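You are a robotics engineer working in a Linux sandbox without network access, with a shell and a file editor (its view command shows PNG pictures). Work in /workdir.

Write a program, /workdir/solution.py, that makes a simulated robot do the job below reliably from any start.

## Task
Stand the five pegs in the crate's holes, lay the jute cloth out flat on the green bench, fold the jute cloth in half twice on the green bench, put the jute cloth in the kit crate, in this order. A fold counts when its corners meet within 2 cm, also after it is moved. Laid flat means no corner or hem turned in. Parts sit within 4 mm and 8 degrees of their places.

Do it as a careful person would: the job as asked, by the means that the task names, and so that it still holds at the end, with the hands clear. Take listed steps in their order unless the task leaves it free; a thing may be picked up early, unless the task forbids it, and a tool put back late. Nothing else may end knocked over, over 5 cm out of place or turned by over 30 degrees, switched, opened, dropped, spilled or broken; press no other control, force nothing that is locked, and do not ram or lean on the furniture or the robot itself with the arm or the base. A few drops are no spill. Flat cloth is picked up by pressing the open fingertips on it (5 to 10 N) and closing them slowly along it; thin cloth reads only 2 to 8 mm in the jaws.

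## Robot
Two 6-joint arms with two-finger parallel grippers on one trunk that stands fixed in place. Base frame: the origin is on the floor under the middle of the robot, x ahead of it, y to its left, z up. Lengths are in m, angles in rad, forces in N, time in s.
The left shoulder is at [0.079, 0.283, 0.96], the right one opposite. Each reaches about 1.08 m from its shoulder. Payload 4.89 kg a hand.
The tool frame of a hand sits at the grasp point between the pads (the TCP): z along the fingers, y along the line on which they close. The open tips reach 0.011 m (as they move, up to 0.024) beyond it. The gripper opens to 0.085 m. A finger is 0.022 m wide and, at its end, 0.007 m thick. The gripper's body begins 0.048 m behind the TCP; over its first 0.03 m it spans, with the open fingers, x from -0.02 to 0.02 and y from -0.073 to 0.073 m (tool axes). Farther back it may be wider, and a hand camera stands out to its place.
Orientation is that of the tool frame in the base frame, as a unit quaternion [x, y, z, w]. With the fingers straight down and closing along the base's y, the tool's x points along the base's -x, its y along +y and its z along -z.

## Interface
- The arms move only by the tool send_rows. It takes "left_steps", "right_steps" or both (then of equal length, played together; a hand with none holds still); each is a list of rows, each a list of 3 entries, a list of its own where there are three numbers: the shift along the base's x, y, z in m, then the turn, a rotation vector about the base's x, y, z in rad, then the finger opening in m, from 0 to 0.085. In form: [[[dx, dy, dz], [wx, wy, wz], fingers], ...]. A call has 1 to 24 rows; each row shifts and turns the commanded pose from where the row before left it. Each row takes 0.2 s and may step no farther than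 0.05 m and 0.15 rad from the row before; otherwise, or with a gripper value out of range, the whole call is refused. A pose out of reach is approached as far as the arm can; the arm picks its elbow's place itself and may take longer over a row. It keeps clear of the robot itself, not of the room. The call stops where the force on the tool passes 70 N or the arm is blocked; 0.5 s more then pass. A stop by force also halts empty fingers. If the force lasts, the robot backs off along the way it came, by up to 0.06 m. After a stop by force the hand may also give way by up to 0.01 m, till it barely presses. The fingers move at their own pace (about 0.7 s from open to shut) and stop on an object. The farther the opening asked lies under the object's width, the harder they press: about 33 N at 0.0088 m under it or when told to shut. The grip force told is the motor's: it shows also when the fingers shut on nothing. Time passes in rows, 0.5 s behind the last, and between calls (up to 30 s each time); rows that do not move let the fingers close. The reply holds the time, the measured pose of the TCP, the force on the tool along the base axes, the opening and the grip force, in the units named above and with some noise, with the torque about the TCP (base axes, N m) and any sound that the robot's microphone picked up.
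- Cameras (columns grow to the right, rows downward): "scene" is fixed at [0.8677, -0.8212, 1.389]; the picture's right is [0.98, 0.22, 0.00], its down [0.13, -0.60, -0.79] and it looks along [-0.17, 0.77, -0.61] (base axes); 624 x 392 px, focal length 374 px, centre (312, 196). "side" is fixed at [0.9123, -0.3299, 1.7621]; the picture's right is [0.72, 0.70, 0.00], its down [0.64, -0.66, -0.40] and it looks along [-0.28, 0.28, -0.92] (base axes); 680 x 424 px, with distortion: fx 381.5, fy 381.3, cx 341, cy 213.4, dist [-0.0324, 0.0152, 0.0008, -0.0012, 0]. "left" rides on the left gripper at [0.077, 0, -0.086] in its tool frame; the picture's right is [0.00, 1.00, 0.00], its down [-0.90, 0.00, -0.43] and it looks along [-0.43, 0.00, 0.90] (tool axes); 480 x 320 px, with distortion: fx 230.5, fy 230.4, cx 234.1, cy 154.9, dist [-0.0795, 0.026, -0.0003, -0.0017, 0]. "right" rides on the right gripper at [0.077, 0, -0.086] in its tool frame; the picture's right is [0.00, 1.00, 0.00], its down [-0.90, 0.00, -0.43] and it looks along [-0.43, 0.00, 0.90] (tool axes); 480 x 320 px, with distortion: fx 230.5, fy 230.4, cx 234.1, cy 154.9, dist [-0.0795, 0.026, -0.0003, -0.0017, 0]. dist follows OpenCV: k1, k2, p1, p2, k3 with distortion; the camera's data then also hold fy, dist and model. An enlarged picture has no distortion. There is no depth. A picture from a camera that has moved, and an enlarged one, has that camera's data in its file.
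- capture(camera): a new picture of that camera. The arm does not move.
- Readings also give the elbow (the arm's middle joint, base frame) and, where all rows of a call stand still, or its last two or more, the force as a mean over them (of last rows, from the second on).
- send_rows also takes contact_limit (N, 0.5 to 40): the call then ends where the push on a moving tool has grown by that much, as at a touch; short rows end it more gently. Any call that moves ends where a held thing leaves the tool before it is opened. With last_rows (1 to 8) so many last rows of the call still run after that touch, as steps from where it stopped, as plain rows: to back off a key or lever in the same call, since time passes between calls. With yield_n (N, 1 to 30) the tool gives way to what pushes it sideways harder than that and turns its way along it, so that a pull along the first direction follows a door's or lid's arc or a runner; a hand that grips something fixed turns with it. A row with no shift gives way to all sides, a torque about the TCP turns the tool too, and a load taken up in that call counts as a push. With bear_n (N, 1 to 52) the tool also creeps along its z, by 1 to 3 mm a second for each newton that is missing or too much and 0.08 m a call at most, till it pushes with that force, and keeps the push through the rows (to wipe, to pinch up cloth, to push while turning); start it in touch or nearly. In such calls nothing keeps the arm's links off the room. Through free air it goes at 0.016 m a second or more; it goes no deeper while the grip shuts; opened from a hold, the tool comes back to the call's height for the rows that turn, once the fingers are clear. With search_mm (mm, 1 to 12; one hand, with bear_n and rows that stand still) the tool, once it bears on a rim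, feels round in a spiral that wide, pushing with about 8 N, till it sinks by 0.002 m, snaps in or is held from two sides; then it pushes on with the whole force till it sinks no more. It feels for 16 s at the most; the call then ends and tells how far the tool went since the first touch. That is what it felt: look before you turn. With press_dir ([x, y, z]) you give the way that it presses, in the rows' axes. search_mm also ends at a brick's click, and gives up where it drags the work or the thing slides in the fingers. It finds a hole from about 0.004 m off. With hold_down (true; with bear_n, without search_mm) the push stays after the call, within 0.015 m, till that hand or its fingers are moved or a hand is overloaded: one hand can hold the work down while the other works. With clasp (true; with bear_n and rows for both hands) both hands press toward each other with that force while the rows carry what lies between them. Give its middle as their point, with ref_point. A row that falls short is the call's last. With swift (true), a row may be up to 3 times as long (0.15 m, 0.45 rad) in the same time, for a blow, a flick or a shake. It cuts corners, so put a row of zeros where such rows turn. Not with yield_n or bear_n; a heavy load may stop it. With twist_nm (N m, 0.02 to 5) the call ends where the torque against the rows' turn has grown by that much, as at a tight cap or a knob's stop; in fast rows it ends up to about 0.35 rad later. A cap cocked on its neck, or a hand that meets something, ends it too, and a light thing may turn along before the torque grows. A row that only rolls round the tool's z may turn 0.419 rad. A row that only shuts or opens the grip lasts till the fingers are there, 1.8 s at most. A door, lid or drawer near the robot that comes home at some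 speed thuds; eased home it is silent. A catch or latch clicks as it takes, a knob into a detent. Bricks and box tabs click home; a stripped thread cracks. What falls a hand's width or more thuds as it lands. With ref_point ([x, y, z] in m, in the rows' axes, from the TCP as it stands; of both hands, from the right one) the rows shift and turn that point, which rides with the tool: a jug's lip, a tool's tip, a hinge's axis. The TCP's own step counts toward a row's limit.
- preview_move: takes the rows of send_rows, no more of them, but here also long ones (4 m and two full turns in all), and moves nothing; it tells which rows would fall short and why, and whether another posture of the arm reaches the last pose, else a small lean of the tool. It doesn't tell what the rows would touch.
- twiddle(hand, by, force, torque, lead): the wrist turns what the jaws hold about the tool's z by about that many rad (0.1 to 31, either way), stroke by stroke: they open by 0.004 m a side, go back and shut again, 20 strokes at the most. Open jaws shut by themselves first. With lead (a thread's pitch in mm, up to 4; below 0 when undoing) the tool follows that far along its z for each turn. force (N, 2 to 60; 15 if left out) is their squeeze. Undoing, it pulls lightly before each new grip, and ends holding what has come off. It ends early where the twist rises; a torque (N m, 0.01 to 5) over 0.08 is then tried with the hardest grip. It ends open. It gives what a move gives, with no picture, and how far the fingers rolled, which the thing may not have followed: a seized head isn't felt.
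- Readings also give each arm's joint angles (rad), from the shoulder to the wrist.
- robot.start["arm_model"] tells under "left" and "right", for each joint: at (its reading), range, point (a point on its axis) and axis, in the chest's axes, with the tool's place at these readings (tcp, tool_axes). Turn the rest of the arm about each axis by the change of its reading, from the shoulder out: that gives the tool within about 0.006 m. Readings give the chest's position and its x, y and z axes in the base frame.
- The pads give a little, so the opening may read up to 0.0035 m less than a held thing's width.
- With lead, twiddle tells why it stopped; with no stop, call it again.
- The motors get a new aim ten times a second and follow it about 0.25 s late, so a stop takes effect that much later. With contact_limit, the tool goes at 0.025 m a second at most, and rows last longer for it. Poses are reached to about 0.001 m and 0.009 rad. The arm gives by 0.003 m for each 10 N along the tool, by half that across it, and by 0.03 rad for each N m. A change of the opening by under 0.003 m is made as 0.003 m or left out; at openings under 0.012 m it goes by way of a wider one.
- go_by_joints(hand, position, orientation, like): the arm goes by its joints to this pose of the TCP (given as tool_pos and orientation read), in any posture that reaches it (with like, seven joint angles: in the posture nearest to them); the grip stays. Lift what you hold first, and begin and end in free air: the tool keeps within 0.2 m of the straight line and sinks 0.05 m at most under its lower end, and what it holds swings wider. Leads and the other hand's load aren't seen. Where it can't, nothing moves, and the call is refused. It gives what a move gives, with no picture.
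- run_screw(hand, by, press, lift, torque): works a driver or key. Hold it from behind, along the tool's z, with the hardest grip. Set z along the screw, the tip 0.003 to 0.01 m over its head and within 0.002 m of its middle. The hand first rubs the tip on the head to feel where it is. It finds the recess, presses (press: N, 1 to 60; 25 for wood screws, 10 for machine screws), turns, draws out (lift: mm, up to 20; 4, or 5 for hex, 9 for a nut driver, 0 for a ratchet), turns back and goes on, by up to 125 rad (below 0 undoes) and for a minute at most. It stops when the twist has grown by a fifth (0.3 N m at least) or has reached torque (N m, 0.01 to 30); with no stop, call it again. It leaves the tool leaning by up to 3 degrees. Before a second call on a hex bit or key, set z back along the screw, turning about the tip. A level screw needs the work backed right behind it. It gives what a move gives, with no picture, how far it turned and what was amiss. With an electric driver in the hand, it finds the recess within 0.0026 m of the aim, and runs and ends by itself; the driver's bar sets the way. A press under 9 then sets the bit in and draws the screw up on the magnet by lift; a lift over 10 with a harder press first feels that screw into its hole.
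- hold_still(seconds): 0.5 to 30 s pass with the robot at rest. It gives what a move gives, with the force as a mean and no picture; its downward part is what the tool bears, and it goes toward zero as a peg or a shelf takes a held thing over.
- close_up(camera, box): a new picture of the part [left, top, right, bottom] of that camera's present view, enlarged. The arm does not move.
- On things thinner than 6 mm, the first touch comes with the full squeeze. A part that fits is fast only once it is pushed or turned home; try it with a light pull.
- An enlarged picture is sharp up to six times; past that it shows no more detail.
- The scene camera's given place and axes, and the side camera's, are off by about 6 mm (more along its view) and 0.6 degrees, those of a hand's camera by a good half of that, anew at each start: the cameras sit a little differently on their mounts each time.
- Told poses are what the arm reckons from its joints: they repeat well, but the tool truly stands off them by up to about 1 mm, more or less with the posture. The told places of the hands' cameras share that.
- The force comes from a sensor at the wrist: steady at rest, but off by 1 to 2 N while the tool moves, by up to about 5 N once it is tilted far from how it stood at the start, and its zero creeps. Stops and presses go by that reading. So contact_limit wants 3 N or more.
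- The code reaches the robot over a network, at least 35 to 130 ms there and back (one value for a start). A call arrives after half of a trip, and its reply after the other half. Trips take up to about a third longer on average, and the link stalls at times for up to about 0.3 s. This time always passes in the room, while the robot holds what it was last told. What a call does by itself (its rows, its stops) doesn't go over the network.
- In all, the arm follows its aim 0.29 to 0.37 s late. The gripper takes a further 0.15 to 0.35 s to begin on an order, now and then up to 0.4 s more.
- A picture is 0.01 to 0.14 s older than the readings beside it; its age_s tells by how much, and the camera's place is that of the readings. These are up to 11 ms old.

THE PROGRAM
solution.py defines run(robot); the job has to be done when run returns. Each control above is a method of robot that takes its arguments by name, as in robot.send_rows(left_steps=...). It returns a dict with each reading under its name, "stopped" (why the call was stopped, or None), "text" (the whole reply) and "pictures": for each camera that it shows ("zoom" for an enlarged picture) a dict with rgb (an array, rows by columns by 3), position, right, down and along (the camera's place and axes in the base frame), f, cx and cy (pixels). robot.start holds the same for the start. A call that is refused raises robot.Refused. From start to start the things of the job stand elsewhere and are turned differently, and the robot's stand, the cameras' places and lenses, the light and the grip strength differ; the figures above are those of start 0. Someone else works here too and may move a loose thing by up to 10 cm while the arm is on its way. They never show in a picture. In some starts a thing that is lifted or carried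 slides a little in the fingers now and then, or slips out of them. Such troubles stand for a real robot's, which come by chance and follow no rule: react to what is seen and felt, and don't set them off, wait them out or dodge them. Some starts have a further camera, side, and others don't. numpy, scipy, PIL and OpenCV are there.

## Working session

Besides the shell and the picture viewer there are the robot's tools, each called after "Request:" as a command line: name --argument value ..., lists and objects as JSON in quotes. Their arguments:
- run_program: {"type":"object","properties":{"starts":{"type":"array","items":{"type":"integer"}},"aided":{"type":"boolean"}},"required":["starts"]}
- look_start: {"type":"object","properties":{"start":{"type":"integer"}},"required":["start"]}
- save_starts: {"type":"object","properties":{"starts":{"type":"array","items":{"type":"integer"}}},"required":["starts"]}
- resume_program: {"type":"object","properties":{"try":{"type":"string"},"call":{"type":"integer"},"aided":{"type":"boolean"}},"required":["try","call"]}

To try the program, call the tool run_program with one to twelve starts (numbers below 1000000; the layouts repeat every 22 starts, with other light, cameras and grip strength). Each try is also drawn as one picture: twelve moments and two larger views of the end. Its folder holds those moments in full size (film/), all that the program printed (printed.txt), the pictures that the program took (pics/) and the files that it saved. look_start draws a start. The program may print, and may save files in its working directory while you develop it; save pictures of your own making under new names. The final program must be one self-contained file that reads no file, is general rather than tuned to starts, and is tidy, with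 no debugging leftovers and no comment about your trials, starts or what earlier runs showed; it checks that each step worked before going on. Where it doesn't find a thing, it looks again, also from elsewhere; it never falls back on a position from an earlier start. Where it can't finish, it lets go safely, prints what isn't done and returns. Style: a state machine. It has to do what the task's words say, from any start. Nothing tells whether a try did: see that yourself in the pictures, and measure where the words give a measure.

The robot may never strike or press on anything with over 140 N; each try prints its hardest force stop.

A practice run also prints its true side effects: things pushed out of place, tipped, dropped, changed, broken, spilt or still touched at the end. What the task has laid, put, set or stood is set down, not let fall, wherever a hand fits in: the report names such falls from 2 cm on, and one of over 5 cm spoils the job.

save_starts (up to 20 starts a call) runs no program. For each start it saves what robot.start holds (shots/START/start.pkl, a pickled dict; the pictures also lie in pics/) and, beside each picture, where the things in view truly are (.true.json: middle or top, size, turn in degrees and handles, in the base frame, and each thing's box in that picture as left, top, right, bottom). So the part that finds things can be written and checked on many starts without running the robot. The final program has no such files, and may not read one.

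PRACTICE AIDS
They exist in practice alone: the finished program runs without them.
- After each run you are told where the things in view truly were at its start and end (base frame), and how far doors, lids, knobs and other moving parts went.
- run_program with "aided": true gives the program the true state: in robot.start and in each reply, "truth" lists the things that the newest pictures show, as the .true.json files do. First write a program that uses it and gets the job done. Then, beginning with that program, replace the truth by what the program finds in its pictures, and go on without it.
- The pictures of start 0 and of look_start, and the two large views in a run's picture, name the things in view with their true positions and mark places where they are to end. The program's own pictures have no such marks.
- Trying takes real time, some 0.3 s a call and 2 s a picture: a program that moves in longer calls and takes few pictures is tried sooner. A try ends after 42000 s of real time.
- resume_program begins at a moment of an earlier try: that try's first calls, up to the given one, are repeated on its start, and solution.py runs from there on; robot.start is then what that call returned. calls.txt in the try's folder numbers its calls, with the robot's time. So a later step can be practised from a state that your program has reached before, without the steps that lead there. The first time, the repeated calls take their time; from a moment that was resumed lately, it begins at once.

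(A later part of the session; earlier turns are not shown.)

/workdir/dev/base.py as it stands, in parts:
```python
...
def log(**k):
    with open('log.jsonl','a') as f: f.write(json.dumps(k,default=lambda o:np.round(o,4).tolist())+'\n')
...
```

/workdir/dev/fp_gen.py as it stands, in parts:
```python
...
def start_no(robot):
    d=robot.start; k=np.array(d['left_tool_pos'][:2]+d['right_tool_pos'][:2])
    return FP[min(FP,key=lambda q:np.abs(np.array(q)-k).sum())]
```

Request:
run_program --starts '[3,25,5,27,7,29,13,35,18,12,34,19]' --aided true

```text
start 3: the program ran to its end; ended at 111 s after 55 calls; force stops 0; side effects: none; picture: runs/007_start3/film.png
truly, at the start (base frame, m): ground peg middle [0.691, 0.36, 0.798], turned -127.0 degrees; ground peg middle [0.749, 0.376, 0.798], turned -127.0 degrees; ground peg middle [0.749, 0.316, 0.798], turned -127.0 degrees; ground peg middle [0.806, 0.333, 0.798], turned -127.0 degrees; ground peg middle [0.806, 0.273, 0.798], turned -127.0 degrees; jute cloth middle [0.867, -0.004, 0.744], its own corners [[0.724, 0.157, 0.741], [0.723, -0.187, 0.742], [0.755, -0.087, 0.742], [0.865, 0.066, 0.743]], 56% lying open; green bench top [0.86, -0.01, 0.74], turned -90.0 degrees; kit crate top [0.839, -0.37, 0.745], turned -90.0 degrees; peg block middle [0.766, 0.336, 0.757], turned -127.0 degrees
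truly, at the end (base frame, m): ground peg middle [0.691, 0.36, 0.798], turned -127.0 degrees; ground peg middle [0.749, 0.376, 0.798], turned -127.0 degrees; ground peg middle [0.749, 0.316, 0.798], turned -127.0 degrees; ground peg middle [0.806, 0.333, 0.798], turned -127.0 degrees; ground peg middle [0.806, 0.273, 0.798], turned -127.0 degrees; jute cloth middle [0.773, -0.013, 0.744], its own corners [[0.648, 0.169, 0.741], [0.612, -0.174, 0.741], [0.653, -0.084, 0.742], [0.782, 0.061, 0.743]], 57% lying open; green bench top [0.86, -0.01, 0.74], turned -90.0 degrees; kit crate top [0.839, -0.37, 0.745], turned -90.0 degrees; peg block middle [0.766, 0.336, 0.757], turned -127.0 degrees; kit crate middle [0.82, -0.37, 0.76], turned -90.0 degrees

start 25: the program ran to its end; ended at 119 s after 55 calls; force stops 0; side effects: none; picture: runs/007_start25/film.png
truly, at the start (base frame, m): ground peg middle [0.691, 0.36, 0.798], turned -127.0 degrees; ground peg middle [0.749, 0.376, 0.798], turned -127.0 degrees; ground peg middle [0.749, 0.316, 0.798], turned -127.0 degrees; ground peg middle [0.806, 0.333, 0.798], turned -127.0 degrees; ground peg middle [0.806, 0.273, 0.798], turned -127.0 degrees; jute cloth middle [0.867, -0.004, 0.744], its own corners [[0.724, 0.157, 0.741], [0.723, -0.187, 0.742], [0.755, -0.087, 0.742], [0.865, 0.066, 0.743]], 56% lying open; green bench top [0.86, -0.01, 0.74], turned -90.0 degrees; kit crate top [0.839, -0.37, 0.745], turned -90.0 degrees; kit crate middle [0.82, -0.37, 0.76], turned -90.0 degrees; peg block middle [0.766, 0.336, 0.757], turned -127.0 degrees
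truly, at the end (base frame, m): ground peg middle [0.691, 0.36, 0.798], turned -127.0 degrees; ground peg middle [0.749, 0.376, 0.798], turned -127.0 degrees; ground peg middle [0.749, 0.316, 0.798], turned -127.0 degrees; ground peg middle [0.806, 0.333, 0.798], turned -127.0 degrees; ground peg middle [0.806, 0.273, 0.798], turned -127.0 degrees; jute cloth middle [0.769, -0.007, 0.744], its own corners [[0.644, 0.17, 0.743], [0.613, -0.18, 0.741], [0.651, -0.082, 0.742], [0.775, 0.065, 0.743]], 57% lying open; green bench top [0.86, -0.01, 0.74], turned -90.0 degrees; kit crate top [0.839, -0.37, 0.745], turned -90.0 degrees; peg block middle [0.766, 0.336, 0.757], turned -127.0 degrees; kit crate middle [0.82, -0.37, 0.76], turned -90.0 degrees

start 5: the program ran to its end; ended at 93 s after 43 calls; force stops 0; side effects: none; picture: runs/007_start5/film.png
truly, at the start (base frame, m): ground peg middle [0.826, 0.277, 0.798], turned -58.0 degrees; ground peg middle [0.83, 0.336, 0.798], turned -58.0 degrees; ground peg middle [0.887, 0.315, 0.798], turned -58.0 degrees; ground peg middle [0.891, 0.375, 0.798], turned -58.0 degrees; ground peg middle [0.947, 0.354, 0.798], turned -58.0 degrees; jute cloth middle [0.862, -0.003, 0.744], its own corners [[0.682, 0.116, 0.741], [0.769, -0.217, 0.742], [0.774, -0.111, 0.742], [0.843, 0.064, 0.743]], 56% lying open; green bench top [0.86, -0.01, 0.74], turned -90.0 degrees; kit crate top [0.839, -0.37, 0.745], turned -90.0 degrees; peg block middle [0.874, 0.338, 0.757], turned -58.0 degrees; kit crate middle [0.82, -0.37, 0.76], turned -90.0 degrees
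truly, at the end (base frame, m): ground peg middle [0.826, 0.277, 0.798], turned -58.0 degrees; ground peg middle [0.83, 0.336, 0.798], turned -58.0 degrees; ground peg middle [0.887, 0.315, 0.798], turned -58.0 degrees; ground peg middle [0.891, 0.375, 0.798], turned -58.0 degrees; ground peg middle [0.947, 0.354, 0.798], turned -58.0 degrees; jute cloth middle [0.784, -0.027, 0.744], its own corners [[0.595, 0.085, 0.741], [0.704, -0.239, 0.742], [0.701, -0.138, 0.742], [0.765, 0.041, 0.743]], 56% lying open; green bench top [0.86, -0.01, 0.74], turned -90.0 degrees; kit crate top [0.839, -0.37, 0.745], turned -90.0 degrees; kit crate middle [0.82, -0.37, 0.76], turned -90.0 degrees; peg block middle [0.874, 0.338, 0.757], turned -58.0 degrees

start 27: the program ran to its end; ended at 109 s after 43 calls; force stops 0; side effects: none; picture: runs/007_start27/film.png
truly, at the start (base frame, m): ground peg middle [0.826, 0.277, 0.798], turned -58.0 degrees; ground peg middle [0.83, 0.336, 0.798], turned -58.0 degrees; ground peg middle [0.887, 0.315, 0.798], turned -58.0 degrees; ground peg middle [0.891, 0.375, 0.798], turned -58.0 degrees; ground peg middle [0.947, 0.354, 0.798], turned -58.0 degrees; jute cloth middle [0.862, -0.003, 0.744], its own corners [[0.682, 0.116, 0.741], [0.769, -0.217, 0.742], [0.774, -0.111, 0.742], [0.843, 0.064, 0.743]], 56% lying open; green bench top [0.86, -0.01, 0.74], turned -90.0 degrees; kit crate top [0.839, -0.37, 0.745], turned -90.0 degrees; kit crate middle [0.82, -0.37, 0.76], turned -90.0 degrees
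truly, at the end (base frame, m): ground peg middle [0.826, 0.277, 0.798], turned -58.0 degrees; ground peg middle [0.83, 0.336, 0.798], turned -58.0 degrees; ground peg middle [0.887, 0.315, 0.798], turned -58.0 degrees; ground peg middle [0.891, 0.375, 0.798], turned -58.0 degrees; ground peg middle [0.947, 0.354, 0.798], turned -58.0 degrees; jute cloth middle [0.807, -0.031, 0.743], its own corners [[0.611, 0.083, 0.741], [0.721, -0.249, 0.749], [0.724, -0.142, 0.742], [0.788, 0.039, 0.743]], 58% lying open; green bench top [0.86, -0.01, 0.74], turned -90.0 degrees; kit crate top [0.839, -0.37, 0.745], turned -90.0 degrees; kit crate middle [0.82, -0.37, 0.76], turned -90.0 degrees; peg block middle [0.874, 0.338, 0.757], turned -58.0 degrees

start 7: the program ran to its end; ended at 95 s after 49 calls; force stops 0; side effects: none; picture: runs/007_start7/film.png
truly, at the start (base frame, m): ground peg middle [0.733, 0.233, 0.798], turned -69.0 degrees; ground peg middle [0.75, 0.291, 0.798], turned -69.0 degrees; ground peg middle [0.801, 0.259, 0.798], turned -69.0 degrees; ground peg middle [0.818, 0.316, 0.798], turned -69.0 degrees; ground peg middle [0.868, 0.284, 0.798], turned -69.0 degrees; jute cloth middle [0.833, -0.041, 0.744], its own corners [[0.707, 0.133, 0.741], [0.672, -0.209, 0.742], [0.713, -0.113, 0.742], [0.837, 0.03, 0.744]], 55% lying open; green bench top [0.86, -0.01, 0.74], turned -90.0 degrees; kit crate top [0.839, -0.37, 0.745], turned -90.0 degrees; peg block middle [0.793, 0.284, 0.757], turned -69.0 degrees; kit crate middle [0.82, -0.37, 0.76], turned -90.0 degrees
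truly, at the end (base frame, m): ground peg middle [0.733, 0.233, 0.798], turned -69.0 degrees; ground peg middle [0.75, 0.291, 0.798], turned -69.0 degrees; ground peg middle [0.801, 0.259, 0.798], turned -69.0 degrees; ground peg middle [0.818, 0.316, 0.798], turned -69.0 degrees; ground peg middle [0.868, 0.284, 0.798], turned -69.0 degrees; jute cloth middle [0.741, -0.054, 0.743], its own corners [[0.584, 0.108, 0.741], [0.61, -0.242, 0.744], [0.631, -0.14, 0.742], [0.74, 0.02, 0.743]], 56% lying open; green bench top [0.86, -0.01, 0.74], turned -90.0 degrees; kit crate top [0.839, -0.37, 0.745], turned -90.0 degrees; kit crate middle [0.82, -0.37, 0.76], turned -90.0 degrees; peg block middle [0.793, 0.284, 0.757], turned -69.0 degrees

start 29: the program ran to its end; ended at 45 s after 19 calls; force stops 0; side effects: none; picture: runs/007_start29/film.png
truly, at the start (base frame, m): ground peg middle [0.733, 0.233, 0.798], turned -69.0 degrees; ground peg middle [0.75, 0.291, 0.798], turned -69.0 degrees; ground peg middle [0.801, 0.259, 0.798], turned -69.0 degrees; ground peg middle [0.818, 0.316, 0.798], turned -69.0 degrees; ground peg middle [0.868, 0.284, 0.798], turned -69.0 degrees; jute cloth middle [0.833, -0.041, 0.744], its own corners [[0.707, 0.133, 0.741], [0.672, -0.209, 0.742], [0.713, -0.113, 0.742], [0.837, 0.03, 0.744]], 55% lying open; green bench top [0.86, -0.01, 0.74], turned -90.0 degrees; kit crate top [0.839, -0.37, 0.745], turned -90.0 degrees; kit crate middle [0.82, -0.37, 0.76], turned -90.0 degrees; peg block middle [0.793, 0.284, 0.757], turned -69.0 degrees
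truly, at the end (base frame, m): ground peg middle [0.733, 0.233, 0.798], turned -69.0 degrees; ground peg middle [0.75, 0.291, 0.798], turned -69.0 degrees; ground peg middle [0.801, 0.259, 0.798], turned -69.0 degrees; ground peg middle [0.818, 0.316, 0.798], turned -69.0 degrees; ground peg middle [0.868, 0.284, 0.798], turned -69.0 degrees; jute cloth middle [0.801, -0.04, 0.743], its own corners [[0.67, 0.136, 0.741], [0.642, -0.211, 0.748], [0.683, -0.114, 0.742], [0.807, 0.032, 0.743]], 57% lying open; green bench top [0.86, -0.01, 0.74], turned -90.0 degrees; kit crate top [0.839, -0.37, 0.745], turned -90.0 degrees; peg block middle [0.793, 0.284, 0.757], turned -69.0 degrees; kit crate middle [0.82, -0.37, 0.76], turned -90.0 degrees

start 13: the program ran to its end; ended at 29 s after 13 calls; force stops 0; side effects: none; picture: runs/007_start13/film.png
truly, at the start (base frame, m): ground peg middle [0.676, 0.286, 0.798], turned -95.0 degrees; ground peg middle [0.717, 0.33, 0.798], turned -95.0 degrees; ground peg middle [0.748, 0.279, 0.798], turned -95.0 degrees; ground peg middle [0.788, 0.324, 0.798], turned -95.0 degrees; ground peg middle [0.82, 0.273, 0.798], turned -95.0 degrees; jute cloth middle [0.822, -0.031, 0.743], its own corners [[0.682, 0.133, 0.741], [0.675, -0.211, 0.742], [0.708, -0.111, 0.742], [0.823, 0.039, 0.743]], 55% lying open; green bench top [0.86, -0.01, 0.74], turned -90.0 degrees; kit crate top [0.839, -0.37, 0.745], turned -90.0 degrees; kit crate middle [0.82, -0.37, 0.76], turned -90.0 degrees; peg block middle [0.752, 0.306, 0.757], turned -95.0 degrees
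truly, at the end (base frame, m): ground peg middle [0.676, 0.286, 0.798], turned -95.0 degrees; ground peg middle [0.717, 0.33, 0.798], turned -95.0 degrees; ground peg middle [0.748, 0.279, 0.798], turned -95.0 degrees; ground peg middle [0.788, 0.324, 0.798], turned -95.0 degrees; ground peg middle [0.82, 0.273, 0.798], turned -95.0 degrees; jute cloth middle [0.796, -0.041, 0.744], its own corners [[0.664, 0.135, 0.741], [0.651, -0.212, 0.747], [0.678, -0.114, 0.742], [0.803, 0.032, 0.743]], 57% lying open; green bench top [0.86, -0.01, 0.74], turned -90.0 degrees; kit crate top [0.839, -0.37, 0.745], turned -90.0 degrees; peg block middle [0.752, 0.306, 0.757], turned -95.0 degrees; kit crate middle [0.82, -0.37, 0.76], turned -90.0 degrees

start 35: the program ran to its end; ended at 85 s after 43 calls; force stops 0; side effects: none; picture: runs/007_start35/film.png
truly, at the start (base frame, m): ground peg middle [0.676, 0.286, 0.798], turned -95.0 degrees; ground peg middle [0.717, 0.33, 0.798], turned -95.0 degrees; ground peg middle [0.748, 0.279, 0.798], turned -95.0 degrees; ground peg middle [0.788, 0.324, 0.798], turned -95.0 degrees; ground peg middle [0.82, 0.273, 0.798], turned -95.0 degrees; jute cloth middle [0.822, -0.031, 0.743], its own corners [[0.682, 0.133, 0.741], [0.675, -0.211, 0.742], [0.708, -0.111, 0.742], [0.823, 0.039, 0.743]], 55% lying open; green bench top [0.86, -0.01, 0.74], turned -90.0 degrees; kit crate top [0.839, -0.37, 0.745], turned -90.0 degrees; peg block middle [0.752, 0.306, 0.757], turned -95.0 degrees; kit crate middle [0.82, -0.37, 0.76], turned -90.0 degrees
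truly, at the end (base frame, m): ground peg middle [0.676, 0.286, 0.798], turned -95.0 degrees; ground peg middle [0.717, 0.33, 0.798], turned -95.0 degrees; ground peg middle [0.748, 0.279, 0.798], turned -95.0 degrees; ground peg middle [0.788, 0.324, 0.798], turned -95.0 degrees; ground peg middle [0.82, 0.273, 0.798], turned -95.0 degrees; jute cloth middle [0.755, -0.044, 0.743], its own corners [[0.625, 0.132, 0.741], [0.589, -0.207, 0.745], [0.639, -0.116, 0.748], [0.763, 0.028, 0.743]], 57% lying open; green bench top [0.86, -0.01, 0.74], turned -90.0 degrees; kit crate top [0.839, -0.37, 0.745], turned -90.0 degrees; peg block middle [0.752, 0.306, 0.757], turned -95.0 degrees; kit crate middle [0.82, -0.37, 0.76], turned -90.0 degrees

start 18: the program ran to its end; ended at 17 s after 7 calls; force stops 0; side effects: none; picture: runs/007_start18/film.png
truly, at the start (base frame, m): ground peg middle [0.823, 0.242, 0.798], turned -76.0 degrees; ground peg middle [0.846, 0.297, 0.798], turned -76.0 degrees; ground peg middle [0.893, 0.259, 0.798], turned -76.0 degrees; ground peg middle [0.916, 0.314, 0.798], turned -76.0 degrees; ground peg middle [0.963, 0.276, 0.798], turned -76.0 degrees; jute cloth middle [0.827, 0.007, 0.744], its own corners [[0.655, 0.137, 0.741], [0.723, -0.2, 0.742], [0.734, -0.096, 0.742], [0.808, 0.076, 0.743]], 55% lying open; green bench top [0.86, -0.01, 0.74], turned -90.0 degrees; kit crate top [0.839, -0.37, 0.745], turned -90.0 degrees; peg block middle [0.888, 0.285, 0.757], turned -76.0 degrees; kit crate middle [0.82, -0.37, 0.76], turned -90.0 degrees
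truly, at the end (base frame, m): ground peg middle [0.823, 0.242, 0.798], turned -76.0 degrees; ground peg middle [0.846, 0.297, 0.798], turned -76.0 degrees; ground peg middle [0.893, 0.259, 0.798], turned -76.0 degrees; ground peg middle [0.916, 0.314, 0.798], turned -76.0 degrees; ground peg middle [0.963, 0.276, 0.798], turned -76.0 degrees; jute cloth middle [0.824, 0.007, 0.744], its own corners [[0.654, 0.141, 0.747], [0.715, -0.203, 0.742], [0.73, -0.094, 0.742], [0.807, 0.076, 0.743]], 56% lying open; green bench top [0.86, -0.01, 0.74], turned -90.0 degrees; kit crate top [0.839, -0.37, 0.745], turned -90.0 degrees; kit crate middle [0.82, -0.37, 0.76], turned -90.0 degrees; peg block middle [0.888, 0.285, 0.757], turned -76.0 degrees

start 12: the program ran to its end; ended at 111 s after 43 calls; force stops 0; side effects: none; picture: runs/007_start12/film.png
truly, at the start (base frame, m): ground peg middle [0.817, 0.242, 0.798], turned -97.0 degrees; ground peg middle [0.859, 0.285, 0.798], turned -97.0 degrees; ground peg middle [0.889, 0.233, 0.798], turned -97.0 degrees; ground peg middle [0.931, 0.276, 0.798], turned -97.0 degrees; ground peg middle [0.96, 0.224, 0.798], turned -97.0 degrees; jute cloth middle [0.861, -0.03, 0.743], its own corners [[0.694, 0.107, 0.741], [0.747, -0.233, 0.742], [0.763, -0.129, 0.742], [0.847, 0.04, 0.743]], 55% lying open; green bench top [0.86, -0.01, 0.74], turned -90.0 degrees; kit crate top [0.839, -0.37, 0.745], turned -90.0 degrees
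truly, at the end (base frame, m): ground peg middle [0.817, 0.242, 0.798], turned -97.0 degrees; ground peg middle [0.859, 0.285, 0.798], turned -97.0 degrees; ground peg middle [0.889, 0.233, 0.798], turned -97.0 degrees; ground peg middle [0.931, 0.276, 0.798], turned -97.0 degrees; ground peg middle [0.96, 0.224, 0.798], turned -97.0 degrees; jute cloth middle [0.785, -0.03, 0.744], its own corners [[0.618, 0.1, 0.75], [0.68, -0.242, 0.741], [0.695, -0.136, 0.742], [0.767, 0.043, 0.743]], 57% lying open; green bench top [0.86, -0.01, 0.74], turned -90.0 degrees; kit crate top [0.839, -0.37, 0.745], turned -90.0 degrees; kit crate middle [0.82, -0.37, 0.76], turned -90.0 degrees; peg block middle [0.894, 0.259, 0.757], turned -97.0 degrees

start 34: the program ran to its end; ended at 43 s after 19 calls; force stops 0; side effects: none; picture: runs/007_start34/film.png
truly, at the start (base frame, m): ground peg middle [0.817, 0.242, 0.798], turned -97.0 degrees; ground peg middle [0.859, 0.285, 0.798], turned -97.0 degrees; ground peg middle [0.889, 0.233, 0.798], turned -97.0 degrees; ground peg middle [0.931, 0.276, 0.798], turned -97.0 degrees; ground peg middle [0.96, 0.224, 0.798], turned -97.0 degrees; jute cloth middle [0.861, -0.03, 0.743], its own corners [[0.694, 0.107, 0.741], [0.747, -0.233, 0.742], [0.763, -0.129, 0.742], [0.847, 0.04, 0.743]], 55% lying open; green bench top [0.86, -0.01, 0.74], turned -90.0 degrees; kit crate top [0.839, -0.37, 0.745], turned -90.0 degrees; kit crate middle [0.82, -0.37, 0.76], turned -90.0 degrees; peg block middle [0.894, 0.259, 0.757], turned -97.0 degrees
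truly, at the end (base frame, m): ground peg middle [0.817, 0.242, 0.798], turned -97.0 degrees; ground peg middle [0.859, 0.285, 0.798], turned -97.0 degrees; ground peg middle [0.889, 0.233, 0.798], turned -97.0 degrees; ground peg middle [0.931, 0.276, 0.798], turned -97.0 degrees; ground peg middle [0.96, 0.224, 0.798], turned -97.0 degrees; jute cloth middle [0.835, -0.034, 0.744], its own corners [[0.667, 0.104, 0.746], [0.72, -0.238, 0.741], [0.739, -0.133, 0.742], [0.821, 0.037, 0.743]], 57% lying open; green bench top [0.86, -0.01, 0.74], turned -90.0 degrees; kit crate top [0.839, -0.37, 0.745], turned -90.0 degrees; kit crate middle [0.82, -0.37, 0.76], turned -90.0 degrees; peg block middle [0.894, 0.259, 0.757], turned -97.0 degrees

start 19: the program ran to its end; ended at 39 s after 19 calls; force stops 0; side effects: none; picture: runs/007_start19/film.png
truly, at the start (base frame, m): ground peg middle [0.79, 0.254, 0.798], turned -107.0 degrees; ground peg middle [0.839, 0.29, 0.798], turned -107.0 degrees; ground peg middle [0.859, 0.233, 0.798], turned -107.0 degrees; ground peg middle [0.908, 0.268, 0.798], turned -107.0 degrees; ground peg middle [0.928, 0.212, 0.798], turned -107.0 degrees; jute cloth middle [0.829, 0.016, 0.744], its own corners [[0.701, 0.188, 0.741], [0.671, -0.155, 0.742], [0.71, -0.058, 0.742], [0.833, 0.085, 0.743]], 55% lying open; green bench top [0.86, -0.01, 0.74], turned -90.0 degrees; kit crate top [0.839, -0.37, 0.745], turned -90.0 degrees; kit crate middle [0.82, -0.37, 0.76], turned -90.0 degrees; peg block middle [0.868, 0.258, 0.757], turned -107.0 degrees
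truly, at the end (base frame, m): ground peg middle [0.79, 0.254, 0.798], turned -107.0 degrees; ground peg middle [0.839, 0.29, 0.798], turned -107.0 degrees; ground peg middle [0.859, 0.233, 0.798], turned -107.0 degrees; ground peg middle [0.908, 0.268, 0.798], turned -107.0 degrees; ground peg middle [0.928, 0.212, 0.798], turned -107.0 degrees; jute cloth middle [0.787, 0.003, 0.743], its own corners [[0.664, 0.189, 0.741], [0.625, -0.152, 0.765], [0.664, -0.064, 0.742], [0.799, 0.074, 0.743]], 57% lying open; green bench top [0.86, -0.01, 0.74], turned -90.0 degrees; kit crate top [0.839, -0.37, 0.745], turned -90.0 degrees; peg block middle [0.868, 0.258, 0.757], turned -107.0 degrees; kit crate middle [0.82, -0.37, 0.76], turned -90.0 degrees
```

```bash
cd /workdir; ls runs/007_start3; cat > dev/an5.py <<'E'
import json,glob,sys,collections,numpy as np
L=[json.loads(l) for f in glob.glob(f'runs/{sys.argv[1]}_*/**/log.jsonl',recursive=True) for l in open(f)]
print([l for l in L if 'check' in l][:1]); print('ends',len([l for l in L if 'end' in l]))
T=[l for l in L if 'gap' in l]
for l in T: l['ok']=l['zc']>0.755
def by(*ks):
    g=collections.defaultdict(list)
    for l in T: g[tuple(l[k] for k in ks)].append(l)
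    print(ks)
    for k in sorted(g):
        v=g[k]; ok=[l for l in v if l['ok']]
        print('  ',k,f'{len(ok)}/{len(v)}','drop',[round(-l['z']*1000-24) for l in ok] if len(ks)>1 else '', 'dt %.1f gf %.0f'%(np.mean([l['dt'] for l in v]),np.mean([l['gf'] for l in v])) if len(ks)==1 else '')
by('d','o');by('F');by('steps');by('tilt');by('sd')
print('gaps ok',sorted(l['gap'] for l in T if l['ok'])[:10],'fail',sorted(l['gap'] for l in T if not l['ok'])[-10:])
E
python3 dev/an5.py 007
```

```text
calls.txt
film
film.png
log.jsonl
pics
printed.txt
solution.py
[{'check': [[[0.671, 0.113, 0.741], [0.766, -0.216, 0.743], [0.766, -0.114, 0.742], [0.841, 0.06, 0.743]], [[0.671, 0.113, 0.741], [0.766, -0.216, 0.743], [0.766, -0.114, 0.742], [0.841, 0.06, 0.743]], [[0.681, 0.115, 0.741], [0.779, -0.21, 0.775], [0.775, -0.11, 0.775], [0.842, 0.06, 0.743]]]}]
ends 10
('d', 'o')
   (24.0, -7.0) 1/8 drop [3] 
   (24.0, -3.0) 2/9 drop [-1, -1] 
   (24.0, 1.0) 2/3 drop [0, -1] 
   (24.0, 5.0) 7/13 drop [0, 1, 20, 11, 0, 20, -6] 
   (28.0, -7.0) 2/7 drop [8, 1] 
   (28.0, -3.0) 4/6 drop [-2, 21, 0, 0] 
   (28.0, 1.0) 10/10 drop [0, -2, -3, -1, 0, 1, -20, 0, 0, -1] 
   (28.0, 5.0) 3/5 drop [1, 8, 0] 
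   (32.0, -7.0) 4/9 drop [8, 1, 15, 13] 
   (32.0, -3.0) 6/10 drop [4, 8, 1, 1, 1, -1] 
   (32.0, 1.0) 9/9 drop [1, -2, -1, -2, -5, -2, 1, 3, 1] 
   (32.0, 5.0) 8/8 drop [-1, -1, -2, 0, 1, -1, -1, -3] 
   (36.0, -7.0) 6/10 drop [0, 0, -2, 3, 9, 3] 
   (36.0, -3.0) 7/11 drop [10, 9, 7, -1, 1, 5, 1] 
   (36.0, 1.0) 7/7 drop [0, -1, 0, 1, 1, 2, -8] 
   (36.0, 5.0) 7/7 drop [0, -1, 0, -3, 0, 0, 0] 
('F',)
   (5.0,) 34/60 drop  dt 6.3 gf 25
   (9.0,) 51/72 drop  dt 6.0 gf 23
('steps',)
   (1,) 39/64 drop  dt 5.0 gf 24
   (4,) 46/68 drop  dt 7.1 gf 24
('tilt',)
   (0.0,) 68/96 drop  dt 5.8 gf 24
   (0.04,) 17/36 drop  dt 6.9 gf 25
('sd',)
   (11.0,) 41/66 drop  dt 5.8 gf 23
   (20.0,) 44/66 drop  dt 6.4 gf 25
gaps ok [0.0003, 0.0012, 0.0015, 0.0015, 0.0016, 0.0017, 0.0017, 0.0017, 0.0017, 0.0017] fail [0.0, 0.0, 0.0, 0.0003, 0.0007, 0.0007, 0.0017, 0.0017, 0.002, 0.0027]
```

```bash
cd /workdir; cat > dev/core.py <<'E'
import json
from collections import namedtuple
import cv2
import numpy as np
from scipy.spatial.transform import Rotation

HANDS = ("left", "right")
X, Y, Z = np.eye(3)
FINGERS_DOWN = Rotation.from_quat([0, 1, 0, 0])
TIP = 0.024

Pose = namedtuple("Pose", "pos rot gap", defaults=(None, None, None))

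def unit(v):
    return np.asarray(v, float) / np.linalg.norm(v)

def heading(v):
    return float(np.arctan2(v[1], v[0]))

def upright(yaw):
    return Rotation.from_euler("z", yaw) * FINGERS_DOWN

def lean(rot, toward, angle):
    """rot with the fingers swung toward a level direction."""
    return Rotation.from_rotvec(np.cross(unit(toward), Z) * angle) * rot

def at(p, z):
    return np.array([p[0], p[1], z], float)

def by_tips(tip, rot, gap=None):
    return Pose(np.asarray(tip, float) - rot.apply([0, 0, TIP]), rot, gap)

class Arms:
    def __init__(self, robot):
        self.robot = robot
        self.reply = robot.start
        self.asked = {h: (0.0 if self.reply[h + "_gripper_force"] > 5 else min(0.085, self.gap(h))) for h in HANDS}

    def pos(self, hand):
        return np.array(self.reply[hand + "_tool_pos"])

    def rot(self, hand):
        return Rotation.from_quat(self.reply[hand + "_orientation"])

    def tips(self, hand):
        return self.pos(hand) + self.rot(hand).apply([0, 0, TIP])

    def gap(self, hand):
        return self.reply[hand + "_finger_gap"]

    def follow(self, paths, step=0.045, **options):
        now = {h: Pose(self.pos(h), self.rot(h), self.asked[h]) for h in paths}
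        rows = {h: [] for h in paths}
        legs = len(next(iter(paths.values())))
        steps = np.broadcast_to(step, legs)
        for leg in range(legs):
            shifts, count = {}, 1
            for h, path in paths.items():
                goal = Pose(*(old if new is None else new for new, old in zip(path[leg], now[h])))
                shift, turn = goal.pos - now[h].pos, (goal.rot * now[h].rot.inv()).as_rotvec()
                count = max(count, np.linalg.norm(shift) / steps[leg], np.linalg.norm(turn) / 0.14)
                shifts[h], now[h] = (shift, turn), goal
            count = int(np.ceil(count - 1e-6))
            for h, (shift, turn) in shifts.items():
                rows[h] += [[(shift / count).tolist(), (turn / count).tolist(), float(now[h].gap)]] * count
        total = len(next(iter(rows.values())))
        for first in range(0, total, 24):
            self.reply = self.robot.send_rows(**{h + "_steps": r[first:first + 24] for h, r in rows.items()}, **options)
            for h, r in rows.items():
                self.asked[h] = r[first:first + 24][-1][2]
            odd = [l for l in self.reply["text"].split("\n") if not l.startswith(("clock", "left_", "right_", "chest", "left joints", "right joints"))]
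            if odd: log(t=self.reply["clock"], odd=odd)
            if self.reply["stopped"]:
                break
        return self.reply["stopped"]

    def move(self, step=0.045, **goals):
        return self.follow({h: [g] for h, g in goals.items()}, step)

def log(**k):
    with open('log.jsonl','a') as f: f.write(json.dumps(k,default=lambda o:np.round(o,4).tolist())+'\n')

def true(arms, name):
    return [t for t in arms.reply.get('truth',[]) if t['name']==name]

class Dev:
    def __init__(s, arms):
        s.a=arms; s.cams=dict(arms.robot.start.get('pictures',{})); s.last=None
    def cloth(s):
        for k in range(2):
            c=true(s.a,'jute cloth')
            if c: return c[0]
            s.a.reply['truth']=s.a.robot.capture(camera='scene')['truth']
    def corners(s): return np.array(s.cloth()['own_corners'])
    def note(s,tag,**k):
        c=s.cloth()
        log(tag=tag,t=s.a.reply['clock'],C=c['own_corners'],open=c['lies_open'],top=c['top_z'],gaps=[s.a.gap(h) for h in HANDS],tips=[s.a.tips(h) for h in HANDS],**k)
    def snap(s,name,cam,p=None,size=0.5,box=None):
        if p is not None:
            if cam in HANDS or cam not in s.cams: s.cams[cam]=s.a.robot.capture(camera=cam)['pictures'][cam]
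            c=s.cams[cam]
            d=np.array(p)-c['position']; z=d@c['along']; u=c['cx']+c['f']*(d@c['right'])/z; v=c['cy']+c['f']*(d@c['down'])/z
            H,W=c['rgb'].shape[:2]; h=min(H,size*c['f']/z); w=h*W/H
            l=np.clip(u-w/2,0,W-w); t=np.clip(v-h/2,0,H-h); box=[int(l),int(t),int(l+w),int(t+h)]
        r=s.a.robot.close_up(camera=cam,box=box) if box else s.a.robot.capture(camera=cam)
        pic=next(iter(r['pictures'].values()))
        cv2.imwrite(name+'.png',pic['rgb'][:,:,::-1])
        return pic
E
cat > dev/cl1.py <<'E'
BZ=0.74
def pinch(arms, spots, d=0.033, o=0.004, force=8, tries=1):
    """spots: hand -> (edge point, inward direction, yaw)"""
    goal={h:Pose(at(p+n*(d-o)/2,BZ+0.028),upright(yaw),d+o) for h,(p,n,yaw) in spots.items()}
    arms.follow({h:[Pose(g.pos+0.05*Z,g.rot,g.gap),g] for h,g in goal.items()},step=[0.045,0.025])
    arms.follow({h:[Pose()]*4+[Pose(gap=(d+o)/2),Pose(gap=0.0),Pose()] for h in goal},bear_n=force)

def edge_spots(A,B,sd=0.014):
    e=unit(at(A-B,0)); n=np.cross(e,Z); yaw=heading(n)
    return {'left':(A-e*sd,n,yaw+np.pi/2),'right':(B+e*sd,n,yaw-np.pi/2)}

def pair(arms,yc,w,way,step=0.045):
    """way: list of (x,z,lean,gap) for the fingertips"""
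    return arms.follow({h:[by_tips([x,yc+sg*w/2,z],lean(upright(sg*np.pi/2),X,t),g) for x,z,t,g in way] for h,sg in (('left',1),('right',-1))},step)

def lay_flat(arms,dv,xb,yc,var):
    C=dv.corners()
    pinch(arms,edge_spots(C[0],C[1]),d=var['d']); dv.note('pinched')
    w=np.linalg.norm(arms.pos('left')-arms.pos('right'))+0.002
    arms.follow({h:[Pose(arms.pos(h)+[0.02,0,0.06]),Pose(arms.pos(h)+[0.04,0,0.2])] for h in HANDS},step=[0.025,0.045]); dv.note('lift')
    far=xb+0.015+0.43-0.025
    pair(arms,yc,w,[(xb+0.1,BZ+0.45,0,None),(xb-0.05,BZ+0.45,0,None),(xb-0.05,BZ+0.37,0,None),(xb+0.05,BZ+0.33,0,None)]); dv.note('hang')
    pair(arms,yc,w,[(far-0.08,BZ+0.08,0.3,None),(far,BZ+var['h'],0.5,None)],step=[0.045,0.025]); dv.note('laid')
    pair(arms,yc,w,[(far,BZ+var['h'],0.5,0.02),(far+var['out'],BZ+0.05,0.5,None),(far-0.1,BZ+0.2,0.3,None),(xb+0.05,BZ+0.2,0,0.037)],step=[0.02,0.02,0.045,0.045]); dv.note('flat')
    dv.snap('flat','scene',[xb+0.22,yc,BZ],0.5)

def fold1(arms,dv,xb,var):
    C=dv.corners(); near=sorted(range(4),key=lambda k:C[k][0]); 
    a,b=sorted(near[:2],key=lambda k:-C[k][1]); fa,fb=sorted(near[2:],key=lambda k:-C[k][1])
    pinch(arms,edge_spots(C[a],C[b]),d=var['d']); dv.note('pinched')
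    w=np.linalg.norm(arms.pos('left')-arms.pos('right'))+0.002
    yc=(arms.pos('left')+arms.pos('right'))[1]/2; x0=arms.pos('left')[0]
    pair(arms,yc,w,[(x0+0.01,BZ+0.04,0,None),(x0+0.04,BZ+0.14,0,None),(xb-0.11,BZ+0.13,0,None),(xb+0.02,BZ+0.17,0,None)],step=[0.02,0.04,0.035,0.04]); dv.note('dragged')
    C=dv.corners(); T=edge_spots(C[fa],C[fb])
    P={h:[] for h in HANDS}
    for h,(p,n,yaw) in T.items():
        p=p-n*var['short']; R=upright(yaw)
        P[h]=[by_tips(at(p-n*0.12,BZ+0.12),lean(R,n,-var['tilt']*0.5)),by_tips(at(p-n*0.04,BZ+0.05),lean(R,n,-var['tilt'])),by_tips(at(p,BZ+var['h']+0.002),lean(R,n,-var['tilt']))]
    arms.follow(P,step=[0.035,0.03,0.02]); dv.note('over')
    dv.snap('over_l','left'); 
    arms.follow({h:[Pose(gap=0.02),Pose(arms.pos(h)+T[h][1]*var['out']+0.04*Z),Pose(arms.pos(h)+0.15*Z,upright(T[h][2]))] for h in HANDS},step=[0.02,0.02,0.045]); dv.note('folded')
    dv.snap('fold1_l','left'); dv.snap('fold1','side',[xb+0.15,yc,BZ],0.4)
E
cat > dev/e6.py <<'E'
def run(robot):
    arms=Arms(robot); dv=Dev(arms); s=start_no(robot)
    k=[3,25,2,24,13,35,5,27].index(s)
    var=dict(d=0.033,h=[0.008,0.018][k%2],out=[0.01,0.03][k//2%2],tilt=[0,0.4][k//4],short=0.02)
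    log(s=s,var=var)
    if s==3:
        arms.move(left=Pose(np.array([0.6,0.25,1.0]),upright(0)),right=Pose(np.array([0.6,-0.15,1.07]),lean(upright(np.pi/2),Y,1.13)))
        log(pic={k:v for k,v in dv.snap('grip','right',box=[120,40,360,200]).items() if k!='rgb'},p=arms.pos('left'))
        arms.move(right=Pose(np.array([0.6,-0.15,1.0]),upright(0)))
    lay_flat(arms,dv,0.59,0.0,var)
    fold1(arms,dv,0.59,var)
E
cat dev/core.py dev/fp_gen.py dev/cl1.py dev/e6.py > solution.py
cat > dev/showlog.py <<'E'
import json,glob,sys,numpy as np
tags=sys.argv[2].split(',') if len(sys.argv)>2 else None
def mm(v): return str(np.round(np.array(v)*1000).astype(int).tolist()).replace(' ','')
for f in sorted(glob.glob(f'runs/{sys.argv[1]}*/log.jsonl')):
    print('##',f.split('/')[1])
    for l in map(json.loads,open(f)):
        if 'tag' in l:
            if tags and l['tag'] not in tags: continue
            C=np.array(l['C']); C[:,2]-=0.74
            print('  ',l['tag'],l['t'],mm(C),l['open'],'top',round((l['top']-0.74)*1000),'gaps',[round(g*1000,1) for g in l['gaps']],*([ 'tips',mm(np.array(l['tips'])-[0,0,.74])] if len(sys.argv)>3 else []),{k:v for k,v in l.items() if k not in('tag','t','C','open','top','gaps','tips')} or '')
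        else: print('  ',str(l)[:300])
E
```

```text
(no output)
```

Request:
run_program --starts '[3,25,2,24,13,35,5,27]' --aided true

```text
start 3: the program ran to its end; ended at 50 s after 18 calls; force stops 0; side effects: none; picture: runs/008_start3/film.png
truly, at the start (base frame, m): ground peg middle [0.691, 0.36, 0.798], turned -127.0 degrees; ground peg middle [0.749, 0.376, 0.798], turned -127.0 degrees; ground peg middle [0.749, 0.316, 0.798], turned -127.0 degrees; ground peg middle [0.806, 0.333, 0.798], turned -127.0 degrees; ground peg middle [0.806, 0.273, 0.798], turned -127.0 degrees; jute cloth middle [0.867, -0.004, 0.744], its own corners [[0.724, 0.157, 0.741], [0.723, -0.187, 0.742], [0.755, -0.087, 0.742], [0.865, 0.066, 0.743]], 56% lying open; green bench top [0.86, -0.01, 0.74], turned -90.0 degrees; kit crate top [0.839, -0.37, 0.745], turned -90.0 degrees; peg block middle [0.766, 0.336, 0.757], turned -127.0 degrees
truly, at the end (base frame, m): ground peg middle [0.691, 0.36, 0.798], turned -127.0 degrees; ground peg middle [0.749, 0.376, 0.798], turned -127.0 degrees; ground peg middle [0.749, 0.316, 0.798], turned -127.0 degrees; ground peg middle [0.806, 0.333, 0.798], turned -127.0 degrees; ground peg middle [0.806, 0.273, 0.798], turned -127.0 degrees; jute cloth middle [0.736, 0.001, 0.742], its own corners [[0.85, 0.176, 0.749], [0.832, -0.178, 0.752], [0.832, -0.174, 0.754], [0.84, 0.175, 0.755]], 50% lying open; green bench top [0.86, -0.01, 0.74], turned -90.0 degrees; kit crate top [0.839, -0.37, 0.745], turned -90.0 degrees; peg block middle [0.766, 0.336, 0.757], turned -127.0 degrees; kit crate middle [0.82, -0.37, 0.76], turned -90.0 degrees

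start 25: the program ran to its end; ended at 43 s after 15 calls; force stops 0; side effects: none; picture: runs/008_start25/film.png
truly, at the start (base frame, m): ground peg middle [0.691, 0.36, 0.798], turned -127.0 degrees; ground peg middle [0.749, 0.376, 0.798], turned -127.0 degrees; ground peg middle [0.749, 0.316, 0.798], turned -127.0 degrees; ground peg middle [0.806, 0.333, 0.798], turned -127.0 degrees; ground peg middle [0.806, 0.273, 0.798], turned -127.0 degrees; jute cloth middle [0.867, -0.004, 0.744], its own corners [[0.724, 0.157, 0.741], [0.723, -0.187, 0.742], [0.755, -0.087, 0.742], [0.865, 0.066, 0.743]], 56% lying open; green bench top [0.86, -0.01, 0.74], turned -90.0 degrees; kit crate top [0.839, -0.37, 0.745], turned -90.0 degrees; kit crate middle [0.82, -0.37, 0.76], turned -90.0 degrees; peg block middle [0.766, 0.336, 0.757], turned -127.0 degrees
truly, at the end (base frame, m): ground peg middle [0.691, 0.36, 0.798], turned -127.0 degrees; ground peg middle [0.749, 0.376, 0.798], turned -127.0 degrees; ground peg middle [0.749, 0.316, 0.798], turned -127.0 degrees; ground peg middle [0.806, 0.333, 0.798], turned -127.0 degrees; ground peg middle [0.806, 0.273, 0.798], turned -127.0 degrees; jute cloth middle [0.735, -0.003, 0.743], its own corners [[0.84, 0.175, 0.75], [0.83, -0.179, 0.754], [0.797, -0.177, 0.744], [0.808, 0.175, 0.757]], 48% lying open; green bench top [0.86, -0.01, 0.74], turned -90.0 degrees; kit crate top [0.839, -0.37, 0.745], turned -90.0 degrees; peg block middle [0.766, 0.336, 0.757], turned -127.0 degrees; kit crate middle [0.82, -0.37, 0.76], turned -90.0 degrees

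start 2: the program ran to its end; ended at 44 s after 15 calls; force stops 0; side effects: none; picture: runs/008_start2/film.png
truly, at the start (base frame, m): ground peg middle [0.718, 0.284, 0.798], turned -72.0 degrees; ground peg middle [0.737, 0.34, 0.798], turned -72.0 degrees; ground peg middle [0.786, 0.306, 0.798], turned -72.0 degrees; ground peg middle [0.806, 0.363, 0.798], turned -72.0 degrees; ground peg middle [0.855, 0.328, 0.798], turned -72.0 degrees; jute cloth middle [0.778, -0.016, 0.744], its own corners [[0.634, 0.144, 0.741], [0.635, -0.2, 0.742], [0.666, -0.099, 0.742], [0.775, 0.054, 0.743]], 55% lying open; green bench top [0.86, -0.01, 0.74], turned -90.0 degrees; kit crate top [0.839, -0.37, 0.745], turned -90.0 degrees; peg block middle [0.779, 0.332, 0.757], turned -72.0 degrees; kit crate middle [0.82, -0.37, 0.76], turned -90.0 degrees
truly, at the end (base frame, m): ground peg middle [0.718, 0.284, 0.798], turned -72.0 degrees; ground peg middle [0.737, 0.34, 0.798], turned -72.0 degrees; ground peg middle [0.786, 0.306, 0.798], turned -72.0 degrees; ground peg middle [0.806, 0.363, 0.798], turned -72.0 degrees; ground peg middle [0.855, 0.328, 0.798], turned -72.0 degrees; jute cloth middle [0.735, 0.0, 0.742], its own corners [[0.846, 0.177, 0.75], [0.833, -0.177, 0.751], [0.832, -0.175, 0.755], [0.836, 0.175, 0.755]], 50% lying open; green bench top [0.86, -0.01, 0.74], turned -90.0 degrees; kit crate top [0.839, -0.37, 0.745], turned -90.0 degrees; peg block middle [0.779, 0.332, 0.757], turned -72.0 degrees; kit crate middle [0.82, -0.37, 0.76], turned -90.0 degrees

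start 24: the program ran to its end; ended at 43 s after 15 calls; force stops 0; side effects: none; picture: runs/008_start24/film.png
truly, at the start (base frame, m): ground peg middle [0.718, 0.284, 0.798], turned -72.0 degrees; ground peg middle [0.737, 0.34, 0.798], turned -72.0 degrees; ground peg middle [0.786, 0.306, 0.798], turned -72.0 degrees; ground peg middle [0.806, 0.363, 0.798], turned -72.0 degrees; ground peg middle [0.855, 0.328, 0.798], turned -72.0 degrees; jute cloth middle [0.778, -0.016, 0.744], its own corners [[0.634, 0.144, 0.741], [0.635, -0.2, 0.742], [0.666, -0.099, 0.742], [0.775, 0.054, 0.743]], 55% lying open; green bench top [0.86, -0.01, 0.74], turned -90.0 degrees; kit crate top [0.839, -0.37, 0.745], turned -90.0 degrees; peg block middle [0.779, 0.332, 0.757], turned -72.0 degrees; kit crate middle [0.82, -0.37, 0.76], turned -90.0 degrees
truly, at the end (base frame, m): ground peg middle [0.718, 0.284, 0.798], turned -72.0 degrees; ground peg middle [0.737, 0.34, 0.798], turned -72.0 degrees; ground peg middle [0.786, 0.306, 0.798], turned -72.0 degrees; ground peg middle [0.806, 0.363, 0.798], turned -72.0 degrees; ground peg middle [0.855, 0.328, 0.798], turned -72.0 degrees; jute cloth middle [0.737, -0.002, 0.742], its own corners [[0.843, 0.176, 0.744], [0.837, -0.178, 0.743], [0.842, -0.176, 0.752], [0.84, 0.175, 0.756]], 52% lying open; green bench top [0.86, -0.01, 0.74], turned -90.0 degrees; kit crate top [0.839, -0.37, 0.745], turned -90.0 degrees; peg block middle [0.779, 0.332, 0.757], turned -72.0 degrees; kit crate middle [0.82, -0.37, 0.76], turned -90.0 degrees

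start 13: the program ran to its end; ended at 44 s after 15 calls; force stops 0; side effects: none; picture: runs/008_start13/film.png
truly, at the start (base frame, m): ground peg middle [0.676, 0.286, 0.798], turned -95.0 degrees; ground peg middle [0.717, 0.33, 0.798], turned -95.0 degrees; ground peg middle [0.748, 0.279, 0.798], turned -95.0 degrees; ground peg middle [0.788, 0.324, 0.798], turned -95.0 degrees; ground peg middle [0.82, 0.273, 0.798], turned -95.0 degrees; jute cloth middle [0.822, -0.031, 0.743], its own corners [[0.682, 0.133, 0.741], [0.675, -0.211, 0.742], [0.708, -0.111, 0.742], [0.823, 0.039, 0.743]], 55% lying open; green bench top [0.86, -0.01, 0.74], turned -90.0 degrees; kit crate top [0.839, -0.37, 0.745], turned -90.0 degrees; kit crate middle [0.82, -0.37, 0.76], turned -90.0 degrees; peg block middle [0.752, 0.306, 0.757], turned -95.0 degrees
truly, at the end (base frame, m): ground peg middle [0.676, 0.286, 0.798], turned -95.0 degrees; ground peg middle [0.717, 0.33, 0.798], turned -95.0 degrees; ground peg middle [0.748, 0.279, 0.798], turned -95.0 degrees; ground peg middle [0.788, 0.324, 0.798], turned -95.0 degrees; ground peg middle [0.82, 0.273, 0.798], turned -95.0 degrees; jute cloth middle [0.731, 0.003, 0.742], its own corners [[0.848, 0.175, 0.752], [0.821, -0.174, 0.756], [0.817, -0.171, 0.755], [0.829, 0.178, 0.755]], 51% lying open; green bench top [0.86, -0.01, 0.74], turned -90.0 degrees; kit crate top [0.839, -0.37, 0.745], turned -90.0 degrees; peg block middle [0.752, 0.306, 0.757], turned -95.0 degrees; kit crate middle [0.82, -0.37, 0.76], turned -90.0 degrees

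start 35: the program ran to its end; ended at 41 s after 15 calls; force stops 0; side effects: none; picture: runs/008_start35/film.png
truly, at the start (base frame, m): ground peg middle [0.676, 0.286, 0.798], turned -95.0 degrees; ground peg middle [0.717, 0.33, 0.798], turned -95.0 degrees; ground peg middle [0.748, 0.279, 0.798], turned -95.0 degrees; ground peg middle [0.788, 0.324, 0.798], turned -95.0 degrees; ground peg middle [0.82, 0.273, 0.798], turned -95.0 degrees; jute cloth middle [0.822, -0.031, 0.743], its own corners [[0.682, 0.133, 0.741], [0.675, -0.211, 0.742], [0.708, -0.111, 0.742], [0.823, 0.039, 0.743]], 55% lying open; green bench top [0.86, -0.01, 0.74], turned -90.0 degrees; kit crate top [0.839, -0.37, 0.745], turned -90.0 degrees; peg block middle [0.752, 0.306, 0.757], turned -95.0 degrees; kit crate middle [0.82, -0.37, 0.76], turned -90.0 degrees
truly, at the end (base frame, m): ground peg middle [0.676, 0.286, 0.798], turned -95.0 degrees; ground peg middle [0.717, 0.33, 0.798], turned -95.0 degrees; ground peg middle [0.748, 0.279, 0.798], turned -95.0 degrees; ground peg middle [0.788, 0.324, 0.798], turned -95.0 degrees; ground peg middle [0.82, 0.273, 0.798], turned -95.0 degrees; jute cloth middle [0.737, -0.007, 0.742], its own corners [[0.844, 0.171, 0.744], [0.837, -0.183, 0.743], [0.84, -0.182, 0.753], [0.841, 0.171, 0.754]], 52% lying open; green bench top [0.86, -0.01, 0.74], turned -90.0 degrees; kit crate top [0.839, -0.37, 0.745], turned -90.0 degrees; peg block middle [0.752, 0.306, 0.757], turned -95.0 degrees; kit crate middle [0.82, -0.37, 0.76], turned -90.0 degrees

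start 5: the program ran to its end; ended at 43 s after 15 calls; force stops 0; side effects: none; picture: runs/008_start5/film.png
truly, at the start (base frame, m): ground peg middle [0.826, 0.277, 0.798], turned -58.0 degrees; ground peg middle [0.83, 0.336, 0.798], turned -58.0 degrees; ground peg middle [0.887, 0.315, 0.798], turned -58.0 degrees; ground peg middle [0.891, 0.375, 0.798], turned -58.0 degrees; ground peg middle [0.947, 0.354, 0.798], turned -58.0 degrees; jute cloth middle [0.862, -0.003, 0.744], its own corners [[0.682, 0.116, 0.741], [0.769, -0.217, 0.742], [0.774, -0.111, 0.742], [0.843, 0.064, 0.743]], 56% lying open; green bench top [0.86, -0.01, 0.74], turned -90.0 degrees; kit crate top [0.839, -0.37, 0.745], turned -90.0 degrees; peg block middle [0.874, 0.338, 0.757], turned -58.0 degrees; kit crate middle [0.82, -0.37, 0.76], turned -90.0 degrees
truly, at the end (base frame, m): ground peg middle [0.826, 0.277, 0.798], turned -58.0 degrees; ground peg middle [0.83, 0.336, 0.798], turned -58.0 degrees; ground peg middle [0.887, 0.315, 0.798], turned -58.0 degrees; ground peg middle [0.891, 0.375, 0.798], turned -58.0 degrees; ground peg middle [0.947, 0.354, 0.798], turned -58.0 degrees; jute cloth middle [0.733, -0.009, 0.742], its own corners [[0.838, 0.169, 0.75], [0.837, -0.184, 0.749], [0.832, -0.182, 0.758], [0.828, 0.17, 0.756]], 51% lying open; green bench top [0.86, -0.01, 0.74], turned -90.0 degrees; kit crate top [0.839, -0.37, 0.745], turned -90.0 degrees; peg block middle [0.874, 0.338, 0.757], turned -58.0 degrees; kit crate middle [0.82, -0.37, 0.76], turned -90.0 degrees

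start 27: the program ran to its end; ended at 44 s after 15 calls; force stops 0; side effects: none; picture: runs/008_start27/film.png
truly, at the start (base frame, m): ground peg middle [0.826, 0.277, 0.798], turned -58.0 degrees; ground peg middle [0.83, 0.336, 0.798], turned -58.0 degrees; ground peg middle [0.887, 0.315, 0.798], turned -58.0 degrees; ground peg middle [0.891, 0.375, 0.798], turned -58.0 degrees; ground peg middle [0.947, 0.354, 0.798], turned -58.0 degrees; jute cloth middle [0.862, -0.003, 0.744], its own corners [[0.682, 0.116, 0.741], [0.769, -0.217, 0.742], [0.774, -0.111, 0.742], [0.843, 0.064, 0.743]], 56% lying open; green bench top [0.86, -0.01, 0.74], turned -90.0 degrees; kit crate top [0.839, -0.37, 0.745], turned -90.0 degrees; kit crate middle [0.82, -0.37, 0.76], turned -90.0 degrees
truly, at the end (base frame, m): ground peg middle [0.826, 0.277, 0.798], turned -58.0 degrees; ground peg middle [0.83, 0.336, 0.798], turned -58.0 degrees; ground peg middle [0.887, 0.315, 0.798], turned -58.0 degrees; ground peg middle [0.891, 0.375, 0.798], turned -58.0 degrees; ground peg middle [0.947, 0.354, 0.798], turned -58.0 degrees; jute cloth middle [0.735, -0.002, 0.742], its own corners [[0.841, 0.176, 0.744], [0.835, -0.178, 0.744], [0.84, -0.175, 0.753], [0.837, 0.176, 0.754]], 52% lying open; green bench top [0.86, -0.01, 0.74], turned -90.0 degrees; kit crate top [0.839, -0.37, 0.745], turned -90.0 degrees; peg block middle [0.874, 0.338, 0.757], turned -58.0 degrees; kit crate middle [0.82, -0.37, 0.76], turned -90.0 degrees
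```

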